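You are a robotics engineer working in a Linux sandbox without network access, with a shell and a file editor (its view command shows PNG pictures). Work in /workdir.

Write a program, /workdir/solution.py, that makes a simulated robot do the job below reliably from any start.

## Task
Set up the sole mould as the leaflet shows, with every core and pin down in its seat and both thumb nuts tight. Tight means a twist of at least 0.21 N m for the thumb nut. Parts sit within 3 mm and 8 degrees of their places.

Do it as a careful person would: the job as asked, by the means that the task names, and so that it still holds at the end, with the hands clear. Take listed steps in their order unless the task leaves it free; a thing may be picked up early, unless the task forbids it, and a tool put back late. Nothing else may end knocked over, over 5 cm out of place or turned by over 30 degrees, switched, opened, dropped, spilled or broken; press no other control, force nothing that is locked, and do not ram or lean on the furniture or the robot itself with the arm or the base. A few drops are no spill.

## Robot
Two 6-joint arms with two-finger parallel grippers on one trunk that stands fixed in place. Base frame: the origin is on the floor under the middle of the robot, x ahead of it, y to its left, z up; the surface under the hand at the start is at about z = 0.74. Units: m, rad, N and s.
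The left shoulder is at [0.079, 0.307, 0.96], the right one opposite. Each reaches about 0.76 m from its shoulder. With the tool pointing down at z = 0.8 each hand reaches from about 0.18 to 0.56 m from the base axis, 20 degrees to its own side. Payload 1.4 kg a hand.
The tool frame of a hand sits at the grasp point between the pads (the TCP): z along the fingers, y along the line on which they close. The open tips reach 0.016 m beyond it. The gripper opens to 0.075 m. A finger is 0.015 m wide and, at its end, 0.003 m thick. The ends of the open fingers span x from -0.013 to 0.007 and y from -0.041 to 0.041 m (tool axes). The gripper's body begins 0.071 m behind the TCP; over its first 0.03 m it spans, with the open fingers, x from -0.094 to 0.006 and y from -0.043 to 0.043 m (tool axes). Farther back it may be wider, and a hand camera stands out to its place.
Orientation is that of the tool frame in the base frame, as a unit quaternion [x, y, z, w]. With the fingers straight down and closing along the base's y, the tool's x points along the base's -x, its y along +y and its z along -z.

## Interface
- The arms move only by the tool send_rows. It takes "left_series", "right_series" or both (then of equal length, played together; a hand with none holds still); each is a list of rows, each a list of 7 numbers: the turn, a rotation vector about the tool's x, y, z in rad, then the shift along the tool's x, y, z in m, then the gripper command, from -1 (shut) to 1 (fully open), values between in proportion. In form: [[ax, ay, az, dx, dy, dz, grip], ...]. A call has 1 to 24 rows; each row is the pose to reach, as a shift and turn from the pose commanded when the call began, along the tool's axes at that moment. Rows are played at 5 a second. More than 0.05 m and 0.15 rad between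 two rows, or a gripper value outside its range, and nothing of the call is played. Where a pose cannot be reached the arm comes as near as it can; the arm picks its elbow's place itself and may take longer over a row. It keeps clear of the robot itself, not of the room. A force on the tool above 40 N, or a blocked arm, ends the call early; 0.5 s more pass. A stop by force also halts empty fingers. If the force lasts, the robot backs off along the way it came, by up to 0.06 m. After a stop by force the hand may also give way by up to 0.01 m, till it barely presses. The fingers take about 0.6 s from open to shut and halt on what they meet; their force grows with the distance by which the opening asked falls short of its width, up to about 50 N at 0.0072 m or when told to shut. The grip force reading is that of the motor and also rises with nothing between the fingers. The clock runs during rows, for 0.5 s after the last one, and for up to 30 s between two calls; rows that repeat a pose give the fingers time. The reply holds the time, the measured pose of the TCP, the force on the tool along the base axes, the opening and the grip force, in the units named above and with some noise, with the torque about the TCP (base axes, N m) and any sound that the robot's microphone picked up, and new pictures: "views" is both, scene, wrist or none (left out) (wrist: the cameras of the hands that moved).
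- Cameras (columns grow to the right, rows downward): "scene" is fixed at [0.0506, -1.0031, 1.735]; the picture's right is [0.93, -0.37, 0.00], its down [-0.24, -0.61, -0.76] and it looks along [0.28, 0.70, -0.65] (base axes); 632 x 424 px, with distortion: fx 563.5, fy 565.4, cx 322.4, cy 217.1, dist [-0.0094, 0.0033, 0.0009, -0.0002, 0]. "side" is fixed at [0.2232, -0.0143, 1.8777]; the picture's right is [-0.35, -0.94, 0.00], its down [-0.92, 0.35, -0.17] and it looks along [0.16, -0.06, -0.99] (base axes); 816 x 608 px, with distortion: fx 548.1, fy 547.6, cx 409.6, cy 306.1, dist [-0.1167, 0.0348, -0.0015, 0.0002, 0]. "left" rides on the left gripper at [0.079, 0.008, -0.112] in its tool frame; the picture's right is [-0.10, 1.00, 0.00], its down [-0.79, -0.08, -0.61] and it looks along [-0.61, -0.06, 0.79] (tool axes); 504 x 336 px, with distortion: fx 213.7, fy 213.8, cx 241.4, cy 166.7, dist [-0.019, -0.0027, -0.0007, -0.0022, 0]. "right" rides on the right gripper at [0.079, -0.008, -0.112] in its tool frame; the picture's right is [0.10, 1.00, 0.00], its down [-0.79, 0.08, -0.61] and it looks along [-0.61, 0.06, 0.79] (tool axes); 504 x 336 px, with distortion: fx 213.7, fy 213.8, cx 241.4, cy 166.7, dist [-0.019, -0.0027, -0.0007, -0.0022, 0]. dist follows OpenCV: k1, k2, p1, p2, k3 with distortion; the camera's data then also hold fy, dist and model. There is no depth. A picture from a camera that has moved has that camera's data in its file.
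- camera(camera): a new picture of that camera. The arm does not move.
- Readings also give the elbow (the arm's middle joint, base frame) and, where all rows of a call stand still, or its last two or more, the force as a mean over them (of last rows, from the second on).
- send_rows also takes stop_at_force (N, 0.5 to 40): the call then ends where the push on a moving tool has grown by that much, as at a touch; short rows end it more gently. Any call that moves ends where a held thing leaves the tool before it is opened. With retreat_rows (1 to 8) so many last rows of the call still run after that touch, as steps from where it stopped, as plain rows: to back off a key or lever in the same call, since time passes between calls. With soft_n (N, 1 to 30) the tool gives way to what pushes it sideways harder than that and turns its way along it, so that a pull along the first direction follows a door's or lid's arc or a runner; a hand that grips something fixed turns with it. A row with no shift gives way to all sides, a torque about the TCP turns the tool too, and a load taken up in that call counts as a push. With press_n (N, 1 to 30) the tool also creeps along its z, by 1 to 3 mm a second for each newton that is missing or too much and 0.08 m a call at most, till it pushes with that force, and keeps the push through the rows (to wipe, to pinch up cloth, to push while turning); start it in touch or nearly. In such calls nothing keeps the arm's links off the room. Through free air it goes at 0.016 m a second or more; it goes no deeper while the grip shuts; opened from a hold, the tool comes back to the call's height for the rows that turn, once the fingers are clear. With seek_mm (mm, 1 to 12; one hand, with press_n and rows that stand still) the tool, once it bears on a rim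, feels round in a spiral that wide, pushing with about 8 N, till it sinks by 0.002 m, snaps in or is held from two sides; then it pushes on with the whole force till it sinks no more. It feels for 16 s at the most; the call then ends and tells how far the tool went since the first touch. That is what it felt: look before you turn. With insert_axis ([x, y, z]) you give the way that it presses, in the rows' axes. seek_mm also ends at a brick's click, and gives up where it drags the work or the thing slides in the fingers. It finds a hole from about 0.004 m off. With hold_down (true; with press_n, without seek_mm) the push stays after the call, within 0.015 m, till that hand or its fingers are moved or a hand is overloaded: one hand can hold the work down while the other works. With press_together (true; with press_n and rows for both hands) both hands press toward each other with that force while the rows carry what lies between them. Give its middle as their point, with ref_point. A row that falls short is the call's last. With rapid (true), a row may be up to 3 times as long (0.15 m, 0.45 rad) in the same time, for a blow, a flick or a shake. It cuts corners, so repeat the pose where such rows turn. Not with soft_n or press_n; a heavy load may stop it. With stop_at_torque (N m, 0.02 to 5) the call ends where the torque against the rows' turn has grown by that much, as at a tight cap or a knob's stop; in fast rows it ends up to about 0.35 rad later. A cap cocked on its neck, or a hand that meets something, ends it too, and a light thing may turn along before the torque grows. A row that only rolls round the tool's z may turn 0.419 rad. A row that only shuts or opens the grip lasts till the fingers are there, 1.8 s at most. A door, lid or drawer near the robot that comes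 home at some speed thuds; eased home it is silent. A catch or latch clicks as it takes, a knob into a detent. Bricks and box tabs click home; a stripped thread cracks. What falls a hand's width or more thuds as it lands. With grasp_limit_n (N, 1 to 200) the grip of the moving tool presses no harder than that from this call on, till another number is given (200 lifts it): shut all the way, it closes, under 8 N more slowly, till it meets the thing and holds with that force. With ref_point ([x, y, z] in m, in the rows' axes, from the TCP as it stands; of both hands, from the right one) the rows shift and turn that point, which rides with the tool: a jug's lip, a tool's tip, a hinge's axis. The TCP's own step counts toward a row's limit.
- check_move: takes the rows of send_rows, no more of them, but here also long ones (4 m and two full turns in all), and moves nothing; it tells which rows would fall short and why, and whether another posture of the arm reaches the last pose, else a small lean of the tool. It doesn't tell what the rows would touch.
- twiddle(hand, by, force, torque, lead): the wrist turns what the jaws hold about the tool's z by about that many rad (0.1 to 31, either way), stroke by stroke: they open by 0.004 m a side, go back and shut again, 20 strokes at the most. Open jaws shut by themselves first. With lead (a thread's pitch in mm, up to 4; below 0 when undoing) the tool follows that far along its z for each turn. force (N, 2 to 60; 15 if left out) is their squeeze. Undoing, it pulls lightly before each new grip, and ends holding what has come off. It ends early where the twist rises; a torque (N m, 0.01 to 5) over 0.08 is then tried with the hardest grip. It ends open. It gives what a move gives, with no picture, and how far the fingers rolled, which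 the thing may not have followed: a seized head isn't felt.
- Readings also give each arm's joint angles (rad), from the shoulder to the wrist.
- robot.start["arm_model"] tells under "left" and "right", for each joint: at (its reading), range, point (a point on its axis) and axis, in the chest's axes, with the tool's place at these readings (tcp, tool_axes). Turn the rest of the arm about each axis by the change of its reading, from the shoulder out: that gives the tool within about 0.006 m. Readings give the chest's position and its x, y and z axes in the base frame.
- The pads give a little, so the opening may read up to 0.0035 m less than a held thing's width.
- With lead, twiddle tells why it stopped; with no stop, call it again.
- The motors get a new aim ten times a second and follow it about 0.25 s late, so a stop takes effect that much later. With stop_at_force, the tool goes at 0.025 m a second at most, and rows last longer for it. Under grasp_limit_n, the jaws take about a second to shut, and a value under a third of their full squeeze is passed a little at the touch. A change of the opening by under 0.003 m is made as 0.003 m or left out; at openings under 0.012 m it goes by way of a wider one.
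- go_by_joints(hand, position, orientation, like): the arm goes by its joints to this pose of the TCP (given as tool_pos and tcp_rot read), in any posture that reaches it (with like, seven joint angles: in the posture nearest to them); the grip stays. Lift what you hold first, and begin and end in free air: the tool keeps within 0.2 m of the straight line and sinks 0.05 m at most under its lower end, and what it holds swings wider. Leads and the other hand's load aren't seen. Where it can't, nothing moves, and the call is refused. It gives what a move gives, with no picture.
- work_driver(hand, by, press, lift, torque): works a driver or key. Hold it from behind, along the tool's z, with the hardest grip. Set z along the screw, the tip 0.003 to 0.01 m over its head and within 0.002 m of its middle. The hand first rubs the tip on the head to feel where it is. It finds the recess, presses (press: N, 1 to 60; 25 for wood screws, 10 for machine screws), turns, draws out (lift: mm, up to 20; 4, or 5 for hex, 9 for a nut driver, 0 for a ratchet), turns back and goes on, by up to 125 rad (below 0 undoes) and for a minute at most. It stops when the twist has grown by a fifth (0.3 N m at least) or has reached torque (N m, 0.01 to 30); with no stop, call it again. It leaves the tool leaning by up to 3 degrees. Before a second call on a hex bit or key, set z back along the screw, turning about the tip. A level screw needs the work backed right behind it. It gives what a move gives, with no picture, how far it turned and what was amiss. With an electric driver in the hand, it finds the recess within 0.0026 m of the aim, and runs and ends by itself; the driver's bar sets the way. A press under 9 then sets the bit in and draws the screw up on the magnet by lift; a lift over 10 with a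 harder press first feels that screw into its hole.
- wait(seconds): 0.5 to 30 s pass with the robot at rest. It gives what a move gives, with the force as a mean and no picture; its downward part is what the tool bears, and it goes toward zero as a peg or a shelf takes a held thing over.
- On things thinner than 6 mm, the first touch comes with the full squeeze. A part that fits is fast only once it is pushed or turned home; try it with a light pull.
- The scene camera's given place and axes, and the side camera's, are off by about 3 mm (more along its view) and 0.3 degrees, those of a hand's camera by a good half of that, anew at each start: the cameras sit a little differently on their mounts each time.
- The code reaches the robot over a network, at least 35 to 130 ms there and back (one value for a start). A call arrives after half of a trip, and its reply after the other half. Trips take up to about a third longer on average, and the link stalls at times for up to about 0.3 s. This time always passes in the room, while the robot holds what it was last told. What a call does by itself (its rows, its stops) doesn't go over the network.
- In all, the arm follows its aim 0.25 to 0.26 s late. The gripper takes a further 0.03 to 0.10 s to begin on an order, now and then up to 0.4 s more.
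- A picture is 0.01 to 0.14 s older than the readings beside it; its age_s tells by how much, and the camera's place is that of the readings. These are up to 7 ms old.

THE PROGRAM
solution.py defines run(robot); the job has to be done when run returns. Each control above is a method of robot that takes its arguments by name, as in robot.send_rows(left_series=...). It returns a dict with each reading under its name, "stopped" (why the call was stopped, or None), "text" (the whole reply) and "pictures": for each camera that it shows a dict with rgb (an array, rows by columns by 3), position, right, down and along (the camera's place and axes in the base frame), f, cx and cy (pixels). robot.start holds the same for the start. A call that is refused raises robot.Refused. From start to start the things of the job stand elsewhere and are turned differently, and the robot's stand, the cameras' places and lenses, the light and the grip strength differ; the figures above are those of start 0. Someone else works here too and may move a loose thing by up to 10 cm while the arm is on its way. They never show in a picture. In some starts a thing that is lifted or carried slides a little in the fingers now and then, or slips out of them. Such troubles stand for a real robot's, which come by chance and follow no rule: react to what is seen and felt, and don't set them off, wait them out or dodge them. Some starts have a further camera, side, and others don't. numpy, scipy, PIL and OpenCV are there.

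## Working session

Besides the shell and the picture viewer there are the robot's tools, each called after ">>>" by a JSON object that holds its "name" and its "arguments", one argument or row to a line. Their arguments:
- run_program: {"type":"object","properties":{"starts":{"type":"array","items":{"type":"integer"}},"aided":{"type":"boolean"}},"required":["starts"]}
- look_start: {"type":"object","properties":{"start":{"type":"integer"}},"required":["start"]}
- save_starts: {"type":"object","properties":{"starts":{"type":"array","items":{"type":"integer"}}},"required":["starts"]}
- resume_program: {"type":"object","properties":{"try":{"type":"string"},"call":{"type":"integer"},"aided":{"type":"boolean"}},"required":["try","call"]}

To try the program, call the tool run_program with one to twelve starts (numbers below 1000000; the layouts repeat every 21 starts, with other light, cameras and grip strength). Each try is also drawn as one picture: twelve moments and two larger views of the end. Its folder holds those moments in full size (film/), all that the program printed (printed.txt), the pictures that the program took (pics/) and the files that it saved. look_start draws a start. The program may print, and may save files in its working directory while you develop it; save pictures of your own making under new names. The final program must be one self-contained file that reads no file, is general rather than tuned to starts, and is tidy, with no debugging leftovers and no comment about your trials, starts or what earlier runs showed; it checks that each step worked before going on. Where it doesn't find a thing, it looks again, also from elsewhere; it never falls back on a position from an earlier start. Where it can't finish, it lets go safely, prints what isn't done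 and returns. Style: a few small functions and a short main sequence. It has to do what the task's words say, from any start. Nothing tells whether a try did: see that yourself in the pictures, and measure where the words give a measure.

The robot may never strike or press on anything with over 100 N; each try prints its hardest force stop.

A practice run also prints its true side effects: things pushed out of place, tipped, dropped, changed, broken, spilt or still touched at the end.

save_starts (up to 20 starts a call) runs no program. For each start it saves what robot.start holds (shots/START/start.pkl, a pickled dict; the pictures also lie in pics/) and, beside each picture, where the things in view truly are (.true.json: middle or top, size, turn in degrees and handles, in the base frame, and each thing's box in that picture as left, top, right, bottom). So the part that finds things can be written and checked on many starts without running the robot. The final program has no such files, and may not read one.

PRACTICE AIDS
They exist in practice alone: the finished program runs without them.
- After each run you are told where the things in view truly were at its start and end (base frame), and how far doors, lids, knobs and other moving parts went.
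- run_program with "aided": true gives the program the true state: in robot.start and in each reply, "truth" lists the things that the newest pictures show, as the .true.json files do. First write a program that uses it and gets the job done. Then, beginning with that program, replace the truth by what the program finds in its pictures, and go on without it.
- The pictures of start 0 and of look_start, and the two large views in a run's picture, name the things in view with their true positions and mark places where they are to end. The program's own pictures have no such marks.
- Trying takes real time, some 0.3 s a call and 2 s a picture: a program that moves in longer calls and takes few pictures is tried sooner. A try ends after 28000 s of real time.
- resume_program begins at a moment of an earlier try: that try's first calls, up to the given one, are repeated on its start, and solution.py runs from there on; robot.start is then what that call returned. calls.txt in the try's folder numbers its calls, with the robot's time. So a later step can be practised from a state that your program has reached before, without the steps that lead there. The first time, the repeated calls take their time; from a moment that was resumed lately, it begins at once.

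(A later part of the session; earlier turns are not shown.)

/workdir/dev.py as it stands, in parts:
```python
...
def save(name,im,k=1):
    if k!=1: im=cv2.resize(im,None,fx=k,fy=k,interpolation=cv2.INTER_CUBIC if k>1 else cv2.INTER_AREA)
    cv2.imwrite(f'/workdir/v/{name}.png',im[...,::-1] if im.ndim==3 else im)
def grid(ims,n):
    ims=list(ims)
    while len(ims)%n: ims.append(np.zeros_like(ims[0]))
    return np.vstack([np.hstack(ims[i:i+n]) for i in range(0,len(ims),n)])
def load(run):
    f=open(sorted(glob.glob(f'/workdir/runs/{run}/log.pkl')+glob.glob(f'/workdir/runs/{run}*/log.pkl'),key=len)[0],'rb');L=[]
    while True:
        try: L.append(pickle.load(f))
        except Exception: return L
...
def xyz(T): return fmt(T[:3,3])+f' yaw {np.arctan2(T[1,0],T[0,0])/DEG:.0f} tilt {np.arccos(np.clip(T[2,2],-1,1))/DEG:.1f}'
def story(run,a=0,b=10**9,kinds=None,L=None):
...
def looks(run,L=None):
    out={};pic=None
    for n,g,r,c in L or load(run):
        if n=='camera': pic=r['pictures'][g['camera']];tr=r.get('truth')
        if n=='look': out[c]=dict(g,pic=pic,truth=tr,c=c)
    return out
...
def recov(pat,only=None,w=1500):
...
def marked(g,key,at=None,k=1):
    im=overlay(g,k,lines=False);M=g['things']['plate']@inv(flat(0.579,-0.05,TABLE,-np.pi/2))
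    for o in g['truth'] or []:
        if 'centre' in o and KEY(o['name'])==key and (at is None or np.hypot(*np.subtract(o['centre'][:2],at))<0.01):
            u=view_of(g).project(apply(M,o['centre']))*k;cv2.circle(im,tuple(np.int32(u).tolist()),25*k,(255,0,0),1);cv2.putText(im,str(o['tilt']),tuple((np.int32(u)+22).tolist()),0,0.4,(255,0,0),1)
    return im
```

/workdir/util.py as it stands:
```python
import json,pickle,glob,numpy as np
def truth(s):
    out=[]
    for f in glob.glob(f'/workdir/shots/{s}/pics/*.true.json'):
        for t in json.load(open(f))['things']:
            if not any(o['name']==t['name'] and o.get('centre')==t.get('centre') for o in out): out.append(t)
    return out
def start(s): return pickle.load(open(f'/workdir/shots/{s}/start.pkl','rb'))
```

```bash
cd /workdir && cat > /tmp/a.py <<'E'
exec(open('dev.py').read())
recov('030_start159',w=3000)
L=load('030_start159');LK=looks('030_start159',L)
ev=[(c,g['text']) for n,g,r,c in L if n=='trouble']
print(ev)
c0=[c for c,t in ev if 'dropped' in t][-1]
ks=[k for k in LK if k>=c0]
print(ks)
save('a',grid([marked(LK[k],'left ring') for k in ks[:6]],3))
for o in LK[ks[0]]['truth']:
    if 'ring' in o['name']: print(o)
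story('030_start159',c0,ks[8],'option detect found trouble',L)
E
python /tmp/a.py; cat src/shapes.py | sed -n 1,201p
```

```text
030_start159 |41 plan l28F|49 too|59 low|64 plan l1|72 too|81 plan r10F|90 too|95 
  heel dropped|101 FOUND  t0/0 [1 -0 -0]|101 plan r10F|109 too|127 low|132 plan l45F|141 too|146 
  left toe dropped|152 FOUND  t0/0 [0 0 1]|152 plan l45F|160 too|172 low|177 plan l1|185 too|194 plan r34F|203 too|223 low|228 plan r31F|236 too|248 low|253 plan r19F|261 too|273 low|278 plan r40F|286 too|296 low|301 plan r34F|309 too|319 low|324 plan r25F|332 too|342 low|347 plan r22F|357 too|365 low|370 plan r25F|378 too|390 low|395 plan l31F|404 too|409 
  left ring dropped|476 nowhere to be se|477 plan r19F|487 too|493 
  right ring dropped|505 FOUND  t23/23 [-0 -0 -0]|505 plan r11|513 too|522 plan r19F|530 too|542 low
[(95, 'dropped'), (146, 'dropped'), (409, 'dropped'), (476, 'it is nowhere to be seen'), (493, 'dropped')]
[495, 497, 499, 501, 503, 505, 507, 509, 511, 513, 515, 518, 524, 526, 528, 530, 532, 535, 537, 539, 541, 544, 547]
{'name': 'left mould ring', 'centre': [0.574, 0.007, 0.797], 'size': [0.102, 0.234, 0.018], 'yaw': -84.0, 'tilt': 17, 'foot_top_z': [0.771, 0.823]}
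{'name': 'right mould ring', 'centre': [0.579, -0.222, 0.768], 'size': [0.103, 0.234, 0.018], 'yaw': -89.0, 'tilt': 23, 'foot_top_z': [0.739, 0.797]}
493 trouble thing=right ring text=dropped
499 detect thing=right ring T=[590.5 -218.2 740.0] yaw -89 tilt 0.0 score=0.484
499 detect thing=right ring T=[592.0 -218.2 740.0] yaw -89 tilt 0.0 score=0.462
499 detect thing=right ring T=[584.6 -218.9 740.0] yaw -89 tilt 0.0 score=0.437
499 detect thing=right ring T=[586.2 -216.6 740.0] yaw -90 tilt 0.0 score=0.457
499 detect thing=right ring T=[586.2 -216.6 740.0] yaw -90 tilt 0.0 score=0.456
499 detect thing=right ring T=[586.2 -216.7 740.0] yaw -90 tilt 0.0 score=0.456
499 detect thing=right ring T=[586.2 -216.6 740.0] yaw -90 tilt 0.0 score=0.455
499 option thing=right ring T=[582.6 -118.5 772.0] yaw -90 tilt 0.0 spot=plate scores=[-550.0 -540.5 -478.8] lengths=[823.1 677.5 532.9] free=0
499 option thing=right ring T=[590.5 -218.2 740.0] yaw -89 tilt 0.0 spot=None scores=[-402.7 -233.6 -319.9] lengths=[692.4 719.9 787.9] free=0
499 option thing=right ring T=[585.5 -218.2 747.3] yaw -89 tilt 5.7 spot=None scores=[-471.6 -175.4 -205.2] lengths=[715.2 731.0 808.2] free=0.12
499 option thing=right ring T=[592.0 -218.2 740.0] yaw -89 tilt 0.0 spot=None scores=[-355.0 -350.5 -451.6] lengths=[689.2 719.8 787.9] free=0
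499 option thing=right ring T=[585.4 -218.2 747.3] yaw -89 tilt 5.7 spot=None scores=[-469.8 -175.0 -205.2] lengths=[715.2 731.0 808.4] free=0.12
499 option thing=right ring T=[584.6 -218.9 740.0] yaw -89 tilt 0.0 spot=None scores=[-581.5 -96.0 -150.9] lengths=[699.6 719.9 787.9] free=0
499 option thing=right ring T=[585.2 -217.7 750.9] yaw -89 tilt 10.9 spot=None scores=[-410.8 -101.2 -192.9] lengths=[699.8 732.7 821.8] free=0.12
499 option thing=right ring T=[586.2 -216.6 740.0] yaw -90 tilt 0.0 spot=None scores=[-472.3 -126.4 -143.6] lengths=[704.8 719.8 787.9] free=0
499 option thing=right ring T=[585.4 -218.2 747.3] yaw -89 tilt 5.7 spot=None scores=[-468.5 -174.9 -204.9] lengths=[715.2 731.0 808.3] free=0.12
499 option thing=right ring T=[586.2 -216.7 740.0] yaw -90 tilt 0.0 spot=None scores=[-470.0 -124.7 -142.7] lengths=[705.1 719.8 787.9] free=0
499 option thing=right ring T=[585.4 -218.2 747.3] yaw -89 tilt 5.8 spot=None scores=[-469.3 -173.3 -205.8] lengths=[715.2 731.0 808.4] free=0.12
499 option thing=right ring T=[586.2 -216.6 740.0] yaw -90 tilt 0.0 spot=None scores=[-473.0 -127.1 -143.9] lengths=[705.0 719.8 787.9] free=0
499 option thing=right ring T=[585.4 -218.2 747.4] yaw -89 tilt 5.9 spot=None scores=[-476.5 -172.6 -205.8] lengths=[715.2 731.2 808.8] free=0.12
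499 option thing=right ring T=[586.2 -216.6 740.0] yaw -90 tilt 0.0 spot=None scores=[-473.8 -128.3 -144.4] lengths=[704.8 719.8 787.9] free=0
499 option thing=right ring T=[585.4 -218.2 747.3] yaw -89 tilt 5.8 spot=None scores=[-467.2 -174.5 -205.8] lengths=[715.0 730.9 808.3] free=0.12
505 detect thing=right ring T=[588.9 -220.0 740.0] yaw -89 tilt 0.0 score=0.483
505 detect thing=right ring T=[588.1 -220.1 752.0] yaw 91 tilt 180.0 score=0.472
505 detect thing=right ring T=[588.9 -220.0 740.0] yaw -89 tilt 0.0 score=0.483
505 detect thing=right ring T=[587.2 -220.3 740.0] yaw -89 tilt 0.0 score=0.495
505 detect thing=right ring T=[591.3 13.9 772.0] yaw -86 tilt 0.0 score=0.433
505 detect thing=right ring T=[586.7 -216.5 740.0] yaw -90 tilt 0.0 score=0.468
505 detect thing=right ring T=[586.7 -216.5 740.0] yaw -90 tilt 0.0 score=0.468
505 detect thing=right ring T=[586.7 -216.5 740.0] yaw -90 tilt 0.0 score=0.468
505 detect thing=right ring T=[586.7 -216.6 740.0] yaw -90 tilt 0.0 score=0.468
505 detect thing=right ring T=[586.5 -216.5 740.0] yaw -90 tilt 0.0 score=0.465
505 option thing=right ring T=[582.6 -118.5 772.0] yaw -90 tilt 0.0 spot=plate scores=[-399.7 -726.9 -487.7] lengths=[789.2 644.8 452.7] free=0
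505 option thing=right ring T=[587.2 -220.3 740.0] yaw -89 tilt 0.0 spot=None scores=[-323.9 -94.8 -197.4] lengths=[695.2 710.8 688.4] free=0
505 option thing=right ring T=[584.3 -217.8 759.8] yaw -89 tilt 23.1 spot=None scores=[228.9 231.7 244.1] lengths=[674.6 735.7 704.3] free=0.12
505 option thing=right ring T=[588.9 -220.0 740.0] yaw -89 tilt 0.0 spot=None scores=[-297.5 -99.5 -235.6] lengths=[683.9 710.8 688.4] free=0
505 option thing=right ring T=[584.3 -217.8 759.8] yaw -89 tilt 23.1 spot=None scores=[228.9 231.7 244.1] lengths=[674.6 735.7 704.3] free=0.12
505 option thing=right ring T=[588.9 -220.0 740.0] yaw -89 tilt 0.0 spot=None scores=[-302.0 -99.3 -236.2] lengths=[686.2 710.8 688.4] free=0
505 option thing=right ring T=[584.3 -217.8 759.8] yaw -89 tilt 23.1 spot=None scores=[228.9 231.7 244.1] lengths=[674.6 735.7 704.3] free=0.12
505 option thing=right ring T=[588.1 -220.1 752.0] yaw 91 tilt 180.0 spot=None scores=[-374.2 -107.8 -264.0] lengths=[684.8 711.0 669.9] free=0
505 option thing=right ring T=[584.3 -222.6 770.8] yaw 91 tilt 156.8 spot=None scores=[98.1 32.1 26.4] lengths=[664.0 738.7 688.6] free=0.12
505 option thing=right ring T=[591.3 13.9 772.0] yaw -86 tilt 0.0 spot=None scores=[-576.7 -258.5 -576.8] lengths=[417.6 698.1 115.1] free=0
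505 option thing=right ring T=[588.3 9.6 775.9] yaw -87 tilt 1.9 spot=None scores=[-524.0 -250.3 -605.8] lengths=[420.0 699.3 112.8] free=0.12
505 option thing=right ring T=[586.7 -216.5 740.0] yaw -90 tilt 0.0 spot=None scores=[-367.0 -199.1 -119.9] lengths=[701.6 710.9 686.6] free=0
505 option thing=right ring T=[584.3 -217.8 759.8] yaw -89 tilt 23.1 spot=None scores=[229.0 231.7 244.1] lengths=[674.6 735.7 704.3] free=0.12
505 option thing=right ring T=[586.7 -216.6 740.0] yaw -90 tilt 0.0 spot=None scores=[-368.0 -198.3 -122.6] lengths=[701.8 710.9 688.4] free=0
505 option thing=right ring T=[584.3 -217.8 759.8] yaw -89 tilt 23.1 spot=None scores=[229.0 231.8 244.1] lengths=[674.6 735.7 704.3] free=0.12
505 option thing=right ring T=[586.7 -216.5 740.0] yaw -90 tilt 0.0 spot=None scores=[-368.6 -198.6 -124.4] lengths=[699.1 710.8 688.4] free=0
505 option thing=right ring T=[584.3 -217.8 759.8] yaw -89 tilt 23.1 spot=None scores=[229.0 231.7 244.1] lengths=[674.6 735.7 704.3] free=0.12
505 option thing=right ring T=[586.7 -216.5 740.0] yaw -90 tilt 0.0 spot=None scores=[-366.4 -198.9 -124.4] lengths=[701.8 710.9 688.4] free=0
505 option thing=right ring T=[584.3 -217.8 759.8] yaw -89 tilt 23.1 spot=None scores=[228.9 231.8 244.1] lengths=[674.6 735.7 704.3] free=0.12
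505 option thing=right ring T=[586.5 -216.5 740.0] yaw -90 tilt 0.0 spot=None scores=[-375.7 -205.0 -123.7] lengths=[703.1 710.8 688.4] free=0
505 option thing=right ring T=[584.3 -217.8 759.8] yaw -89 tilt 23.1 spot=None scores=[228.9 231.7 244.1] lengths=[674.6 735.7 704.3] free=0.12
505 found thing=right ring T=[584.3 -217.8 759.8] yaw -89 tilt 23.1 spot=None most=708


# ---------------------------------------------------------------- the parts

def curve(mm):
    """A smooth closed outline along control points in millimetres."""
    p = np.reshape(mm, (-1, 2)) / 1000
    t = np.arange(4)[:, None, None] / 4
    weights = [(1 - t) ** 3, 3 * t ** 3 - 6 * t ** 2 + 4, -3 * t ** 3 + 3 * t ** 2 + 3 * t + 1, t ** 3]
    return sum(w / 6 * np.roll(p, 1 - k, 0) for k, w in enumerate(weights)).swapaxes(0, 1).reshape(-1, 2)


def circle(radius, x=0.0, y=0.0):
    """A round outline, from millimetres."""
    a = np.linspace(0, 2 * np.pi, 16 if radius < 8 else 32, endpoint=False)
    return (np.c_[np.cos(a), np.sin(a)] * radius + [x, y]) / 1000


def box(width, length, corner, x=0.0, y=0.0):
    """A box outline with round corners, from millimetres."""
    a = np.linspace(0, np.pi / 2, 5) + np.arange(4)[:, None] * np.pi / 2
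    signs = np.array([[[1, 1]], [[-1, 1]], [[-1, -1]], [[1, -1]]])
    arcs = np.dstack([np.cos(a), np.sin(a)]) * corner + signs * [width / 2 - corner, length / 2 - corner]
    ends = zip(arcs[:, -1], np.roll(arcs[:, 0], -1, 0))
    sides = [np.linspace(p, q, int(np.hypot(*(q - p)) / 4) + 3)[1:-1] for p, q in ends]
    return (np.vstack([np.vstack(pair) for pair in zip(arcs, sides)]) + [x, y]) / 1000


def mirrored(outline):
    return (outline * [-1, 1])[::-1]


def lifted(outline, z):
    return np.c_[outline, np.full(len(outline), z)]


def moved(edges, T):
    return np.hstack([apply(T, edges[:, :3]), edges[:, 3:6] @ T[:3, :3].T, edges[:, 6:9] @ T[:3, :3].T, edges[:, 9:]])


@dataclass
class Layer:
    """A slab of a part. Its ink is a mix of colours that is higher inside the outlines than outside.
    Shiny walls don't show where they mirror the floor."""
    outlines: list
    bottom: float
    top: float
    ink: tuple
    walls: bool = True

    def __post_init__(self):
        rims, rows, rise = [], [], (self.top - self.bottom) / 7
        for line in self.outlines:
            along = lifted(np.roll(line, -1, 0) - np.roll(line, 1, 0), 0) / 2
            out = unit(np.cross(along, UP))
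            up, ink, faces = UP + 0 * out, self.ink + 0 * out, [unit(out + np.roll(out, k, 0)) for k in (1, -1)]
            lines = [(self.top, along, out + up, up, out), (self.bottom, along, out - up, -up, out)]
            lines += [(self.bottom + rise * (k + 0.5), up * rise, out, *faces) for k in range(7)]
            rows += [np.hstack([lifted(line, z), step, away, ink, a, b]) for z, step, away, a, b in lines]
            rims.append(np.hstack([lifted(line, 0), along, out, ink]))
        self.rim, self.samples = np.vstack(rims), np.vstack(rows)

    def upper(self, T):
        """The height, in the part's frame, of the face that points up."""
        return self.top if T[2, 2] > 0 else self.bottom

    def rim_only(self, T):
        return not self.walls and abs(T[2, 2]) > 0.9

    def contour(self, T, eye):
        """Edges at a pose, as seen from a point: rows of place, step along the edge, outward direction and ink."""
        if self.rim_only(T):
            return moved(self.rim, T @ pose(UP * self.upper(T)))
        ray, faces = unit(apply(inv(T), eye) - self.samples[:, None, :3]), self.samples[:, 12:].reshape(-1, 2, 3)
        facing = (ray * faces).sum(2)
        shown = (facing > 0) & (self.walls or (2 * facing[..., None] * faces - ray) @ T[2, :3] > -0.15)
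        return moved(self.samples[shown[:, 0] != shown[:, 1], :12], T)

    def mirrored(self):
        return replace(self, outlines=[mirrored(line) for line in self.outlines])

    def shifted(self, by):
        outlines = [line + by[:2] for line in self.outlines]
        return replace(self, outlines=outlines, bottom=self.bottom + by[2], top=self.top + by[2])


@dataclass(eq=False)
class Kind:
    """A sort of part, in its own frame: the origin is under its middle and y points to the toe."""
    layers: list
    grips: tuple = ()       # x, y, heading of the hand, width between the jaws
    tips: float = 0.0       # height of the fingertips on it
    depth: float = 0.0      # how far it goes down after it has met its seat
    mass: float = 0.0
    round: bool = False
    lead: tuple = (0, 0, 0)  # the point that meets the seat first
    twins: tuple = ()       # the turns, in degrees, at which its mirror image looks much like it
    match: float = 0.58     # the share of its outline that has to show where it is expected
    marks: tuple = ()       # further layers, which tell its upper side from the lower one
    rolls: tuple = (0,)     # the turns about its axis, in degrees, at which it stands on its edge; the steadiest first

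    @property
    def rim(self):
        return lifted(self.layers[0].outlines[0], self.layers[0].top)

    @property
    def middle(self):
        return UP * self.layers[0].top * 0.65

    def tilted(self, tilt, roll):
        """Its pose on a floor, tilted and rolled about its axis. A shank that is in the way sticks in a hole."""
        head, R = self.layers[0], rot([tilt, 0, 0]) @ rot(UP * roll)
        lowest = min((lifted(head.outlines[0], z) @ R[2]).min() for z in (head.bottom, head.top))
        return pose([0, -R[1, 2] * head.top / 2, -lowest], R) if tilt else np.eye(4)

    def mirrored(self):
        grips = tuple((-x, y, np.pi - heading, width) for x, y, heading, width in self.grips)
        return replace(self, layers=[layer.mirrored() for layer in self.layers], grips=grips)


def across(x, y, heading, width):
    """The two grips at a place, from millimetres and degrees."""
    return tuple((x / 1000, y / 1000, (heading + half) * DEG, width / 1000) for half in (0, 180))


def all_round(width):
    return sum((across(0, 0, heading, width) for heading in range(0, 180, 15)), ())


def both_sides(*outlines):
    return [*outlines, *map(mirrored, outlines)]


UNSEEN, DARK, WARM, STEEL, BRASS = (0, 0, 0), (-0.33, -0.33, -0.33), (0.7, 0, -0.7), (0, -0.2, 1.0), (-0.3, 1.2, -1.15)
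GREY, SILVER, BLACK, SOOT, COOL = (0.9, -1.2, 0.3), (1.0, -0.3, 0), (0.2, -1.0, 0.3), (-0.9, -0.1, 0.3), (0, -1.0, 1.0)
SOLE_X, STUD_Y, PLATE_TOP, RING_TOP, STUD_TOP = 68.9, -102.2, 0.032, 0.012, 0.0245
SOLE = curve([-0.2, -82.4, 9.6, -80.9, 18.5, -76.4, 25.4, -69.3, 29.9, -60.6, 31.1, -50.9, 30.9, -41.2, 30.7, -31.7,
              29.9, -22.2, 31.1, -12.7, 31.8, -3.2, 32, 6.3, 32.6, 15.8, 36.5, 24.6, 38.8, 33.9, 38.5, 43.6, 39, 53.1,
              38, 62.7, 33.8, 71.5, 27.5, 78.8, 19.6, 84.4, 10.8, 88.5, 1.5, 91, -8.1, 91.9, -17.9, 91.9, -27.2, 88.4,
              -33.7, 80.9, -37.3, 71.6, -38.5, 62, -38.8, 52.4, -38.4, 42.8, -38.7, 33.3, -36.1, 24, -32.4, 15.1,
              -31.9, 5.6, -31.9, -4, -30.4, -13.5, -25.9, -22.5, -29.2, -31.9, -31.2, -41.3, -31, -50.9, -30, -60.5,
              -25.4, -69.3, -18.5, -76.3, -10, -80.7])
RING_RIM = curve([0, -119.9, 11, -116.3, 17.5, -106.9, 16.8, -95.5, 23.6, -87.1, 32.5, -80.7, 38.5, -71.7, 42.8, -61.7,
                  43.7, -50.8, 43.8, -40.2, 43.1, -29.6, 43, -19, 44.3, -8.5, 44.8, 2.1, 44.9, 12.7, 49.2, 22.5,
                  51.4, 33.1, 51.2, 44, 51.7, 54.7, 50.6, 65.5, 46.3, 75.5, 41.3, 84.9, 45.3, 95.4, 47.1, 107.3,
                  37.9, 116, 25.8, 116.1, 18.4, 106.8, 8.5, 103, -2.2, 105, -12.9, 105, -23.8, 104.3, -33.6, 99.7,
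                  -41.5, 92.6, -46.8, 83.4, -50, 73.4, -51.3, 62.9, -51.5, 52.3, -51.1, 41.8, -51.3, 31.2, -48.3, 21.1,
                  -44.8, 11.1, -44.5, 0.2, -44.7, -10.5, -40, -20.5, -42.1, -31.3, -44.1, -41.8, -43.6, -52.4,
                  -42.5, -62.9, -38.2, -72.3, -32.4, -80.8, -23.6, -87.1, -16.8, -95.4, -17.4, -107.1, -11, -116.3])
HEEL_RIM = curve([0, -19.8, 8, -18.1, 14.9, -13.6, 19.2, -6.5, 20.2, 1.5, 20, 7.9, 20.1, 14.8, 19.5, 18, 15.8, 18.3,
                  7.9, 18.2, 0, 18.3, -7.9, 18.2, -15.8, 18.3, -19.5, 18, -20.1, 14.8, -20, 7.9, -20.2, 1.5,
                  -19.2, -6.5, -14.9, -13.6, -8, -18.1])
TOE_RIM = curve([0, -26.8, 10.8, -26.7, 19.7, -26.8, 24.4, -26.4, 26.6, -20.9, 27, -11.8, 27.2, -2, 26.8, 6.9,
                 21.6, 15.2, 13.5, 20.8, 4, 25.5, -5.9, 26.9, -15, 27.4, -21.7, 23.7, -26.1, 15, -26.7, 4.9,
                 -26.6, -4.9, -26.6, -13.8, -26.1, -20.6, -24.4, -26.5, -18.7, -26.8, -9.8, -26.7])
NUMBER = [np.int32(tenths).reshape(-1, 2) for tenths in (  # the strokes on a size stamp, in tenths of a millimetre
    [-53, 26, -49, 37, -41, 44, -31, 44, -21, 38, -17, 26, -22, 12, -44, -9, -54, -28, -12, -29],
    [42, -32, 43, 42, 38, 42, 4, -12, 55, -13])]

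PLATE = Kind(
    [Layer([box(280.4, 256.5, 9)], 0, PLATE_TOP, GREY, walls=False),
     Layer(both_sides(SOLE + [SOLE_X / 1000, 0], box(20.8, 5, 0.3, 18.4, -24.1)), 0.0324, 0.0324, DARK, walls=False),
     Layer(both_sides(circle(3.72, SOLE_X - 20, 7.8), circle(3.72, SOLE_X + 20, 7.8), circle(6.85, SOLE_X, -18.2))
           + [circle(7.11, 0, -24.1)], PLATE_TOP, PLATE_TOP, DARK, walls=False),
     Layer(both_sides(circle(4, SOLE_X, STUD_Y), circle(4.5, SOLE_X + 32.2, 101.7)),
           PLATE_TOP, PLATE_TOP + STUD_TOP, UNSEEN),
     Layer(both_sides(box(24, 36, 1, 46, 146)), 0, 0.017, UNSEEN)],
    match=0.45)
RACK = Kind(
    [Layer([box(74.3, 170.4, 4)], 0, 0.02, WARM, walls=False),
     Layer(both_sides(circle(6.9, 20, -62), circle(3.8, 20, -18), circle(3.8, 20, 22)) + [circle(7.1, 0, 64)],
           0.02, 0.02, DARK, walls=False)],
    twins=(180,), match=0.45)
HEEL = Kind(
    [Layer([HEEL_RIM], 0.002, 0.021, WARM)],
    grips=across(0, 6, 90, 41) + across(0, 0, 0, 38),
    tips=0.01, depth=0.006, mass=0.22, rolls=(180, 90, 45, 0, -45, -90),
    marks=(Layer([box(11, 11, 1, 0, 1.8)], 0.021, 0.021, SILVER, walls=False),))
TOE = Kind(
    [Layer([TOE_RIM], 0.002, 0.019, WARM)],
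    grips=across(0, -3, 90, 55) + across(-8, 0, 0, 54) + across(-1.5, -4.5, 128, 60.5),
    tips=0.009, depth=0.006, mass=0.41, twins=(0, 90, 180, 270), rolls=(0, 90, 150, 180, -150, -90),
    marks=(Layer([box(11, 11, 1, 0, -1.2)], 0.019, 0.019, SILVER, walls=False),))
STAMP = Kind(
    [Layer([circle(8.2)], 0.0145, 0.029, BRASS), Layer([circle(6.5)], 0.002, 0.0145, BRASS)],
    grips=all_round(17), tips=0.017, depth=0.014, mass=0.045, round=True, match=0.5)
PIN = Kind(
    [Layer([circle(5.65)], 0.0145, 0.03, SOOT), Layer([circle(3.5)], 0.0015, 0.0145, DARK)],
    grips=all_round(12), tips=0.017, depth=0.014, mass=0.02, round=True)
BUSH = Kind(
    [Layer([circle(13)], 0.014, 0.028, STEEL, walls=False), Layer([circle(5.6)], 0, 0.014, STEEL, walls=False),
     Layer([circle(3.5)] * 2, 0.028, 0.028, DARK, walls=False)],
    grips=all_round(26), tips=0.017, depth=0.014, mass=0.08, round=True, match=0.45)
RING = Kind(
    [Layer([RING_RIM, SOLE[::-1], circle(4.6, 0, STUD_Y)[::-1], circle(5.2, 32.2, 101.7)[::-1]],
           0, RING_TOP, SILVER, walls=False)],
    grips=across(37.3, -14, 86, 13), tips=0.0025, depth=STUD_TOP, mass=0.27, lead=(0, STUD_Y / 1000, 0))
NUT = Kind(
    [Layer([circle(14.4)], 0.004, 0.015, BLACK), Layer([circle(8.5)], 0, 0.004, BLACK),
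     Layer([circle(4)], 0, 0.015, DARK, walls=False)],
    grips=all_round(29.5), tips=0.004, depth=0.005, mass=0.045, round=True)
```

View /workdir/v/a.png

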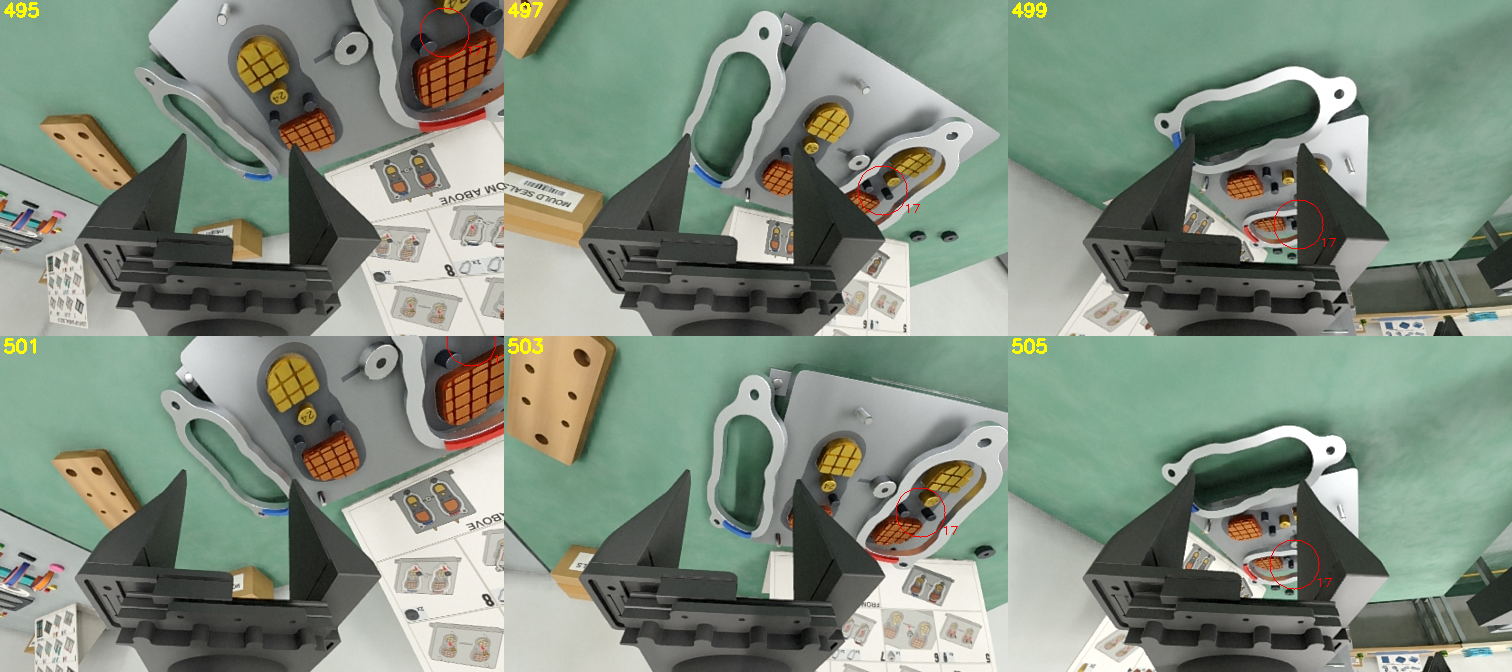

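```bash
cd /workdir && cat > /tmp/a.py <<'E'
exec(open('dev.py').read())
L=load('030_start159');LK=looks('030_start159',L)
ks=[k for k in LK if 409<=k<=476]
print(ks)
save('a',grid([marked(LK[k],'left ring') for k in ks[:6]],3))
for n,g,r,c in L:
    if n=='option' and 409<=c<=ks[8]: print(c,xyz(g['T']),g['spot'],np.round(g['scores'],2),g['free'])
E
python /tmp/a.py; ls exp; cat exp/e14.py; ls exp/*.pkl -la; grep -l "events" exp/*.py
```

```text
[411, 413, 415, 417, 419, 421, 425, 427, 429, 433, 435, 437, 439, 441, 443, 445, 447, 449, 452, 454, 456, 459, 461, 463, 465, 467, 469, 472, 474, 476]
415 [583.3 19.3 772.0] yaw -90 tilt 0.0 plate [-0.65 -0.4  -0.57] 0.0
421 [583.3 19.3 772.0] yaw -90 tilt 0.0 plate [-0.7  -0.71 -0.45] 0.0
429 [583.3 19.3 772.0] yaw -90 tilt 0.0 plate [-0.61 -0.43 -0.59] 0.0
a3.py
all_items.pkl
avg.py
ba.py
ba2.py
base.py
base.txt
bush.pkl
bushposes.py
bushtest.py
c1.py
cal_items.pkl
cores.py
drops.pkl
e1.py
e10.py
e11.py
e12.py
e13.py
e14.py
e2.py
e2a.txt
e2b.txt
e2c.txt
e3.py
e4.py
e5.py
e6.py
e7.py
e9.py
err.py
err2.py
events.pkl
events.py
events2.pkl
events2.py
exam.py
face.npy
fallen.py
fallen2.py
fallen3.py
finger.py
finger2.py
fric.py
geo1.py
hyps.pkl
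inhand.pkl
inhand_collect.py
lyplans.py
new.txt
new2.txt
num.py
opts.pkl
plans.py
plate.py
plate2.py
plate_avg.npy
plate_items.pkl
plate_th.npy
poses.pkl
rack.py
ring.py
rival.py
rows.pkl
seat_collect.py
seated.pkl
side_avg.npy
slips.py
stampdata.py
stamps.pkl

def run(robot):
    global take, tighten
    robot = logged(robot)
    world = World(robot)
    get_bearings(world)
    rng = np.random.default_rng(int(abs(world.plate.place[0]) * 1e9) % 100000)
    real_take, drops = take, [None]
    tighten = lambda world, part: None

    def take(world, part, carry):
        real_take(world, part, carry)
        arm = carry.arm
        if drops[0] and carry.goal.parent is world.plate:
            drops[0] = None
            tool = carry.goal.T @ inv(part.local)
            q0, q1, share = arm.q, arm.solve_near(pose(UP * (CARRY + 0.01 - tool[2, 3])) @ tool), rng.uniform(0.55, 1.0)
            if part.kind is RING or "ring" in part.name:
                beyond = apply(inv(world.plate.T) @ part.T, part.kind.rim)[:, 1].max() - 0.125
                if beyond > 0:
                    arm.glide(pose(-world.plate.T[:3, 1] * beyond) @ arm.T, 0.02)
                q0, share = arm.q, rng.uniform(0.35, 1.0)
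            arm.swing(q0 + (q1 - q0) * share)
            part.lose()
            arm.held = None
            arm.set_jaws(min(arm.opening + 0.02, WIDEST))
            raise Trouble("dropped")

    chosen = {rng.choice([0, 1]), rng.choice([2, 3]), 11, 12}
    for k in range(13):
        drops[0] = k in chosen
        try:
            fill(world, world.seats[k])
        except Trouble as t:
            print(world.seats[k].name, "FAILED", t)
            clear_away(world)
    clear_away(world)
-rw-r--r-- 1 agent agent 711508817 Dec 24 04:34 exp/all_items.pkl
-rw-r--r-- 1 agent agent  46814618 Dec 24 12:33 exp/bush.pkl
-rw-r--r-- 1 agent agent 676702564 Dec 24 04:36 exp/cal_items.pkl
-rw-r--r-- 1 agent agent 141812828 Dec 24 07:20 exp/drops.pkl
-rw-r--r-- 1 agent agent 335972747 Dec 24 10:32 exp/events.pkl
-rw-r--r-- 1 agent agent 188323008 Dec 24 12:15 exp/events2.pkl
-rw-r--r-- 1 agent agent    123303 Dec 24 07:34 exp/hyps.pkl
-rw-r--r-- 1 agent agent 263816062 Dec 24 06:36 exp/inhand.pkl
-rw-r--r-- 1 agent agent    724683 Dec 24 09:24 exp/opts.pkl
-rw-r--r-- 1 agent agent  92615156 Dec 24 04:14 exp/plate_items.pkl
-rw-r--r-- 1 agent agent     58858 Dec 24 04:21 exp/poses.pkl
-rw-r--r-- 1 agent agent    155399 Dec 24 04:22 exp/rows.pkl
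-rw-r--r-- 1 agent agent  86372065 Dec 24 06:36 exp/seated.pkl
-rw-r--r-- 1 agent agent 349817299 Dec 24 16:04 exp/stamps.pkl
exp/bushposes.py
exp/events.py
exp/events2.py
exp/exam.py
```

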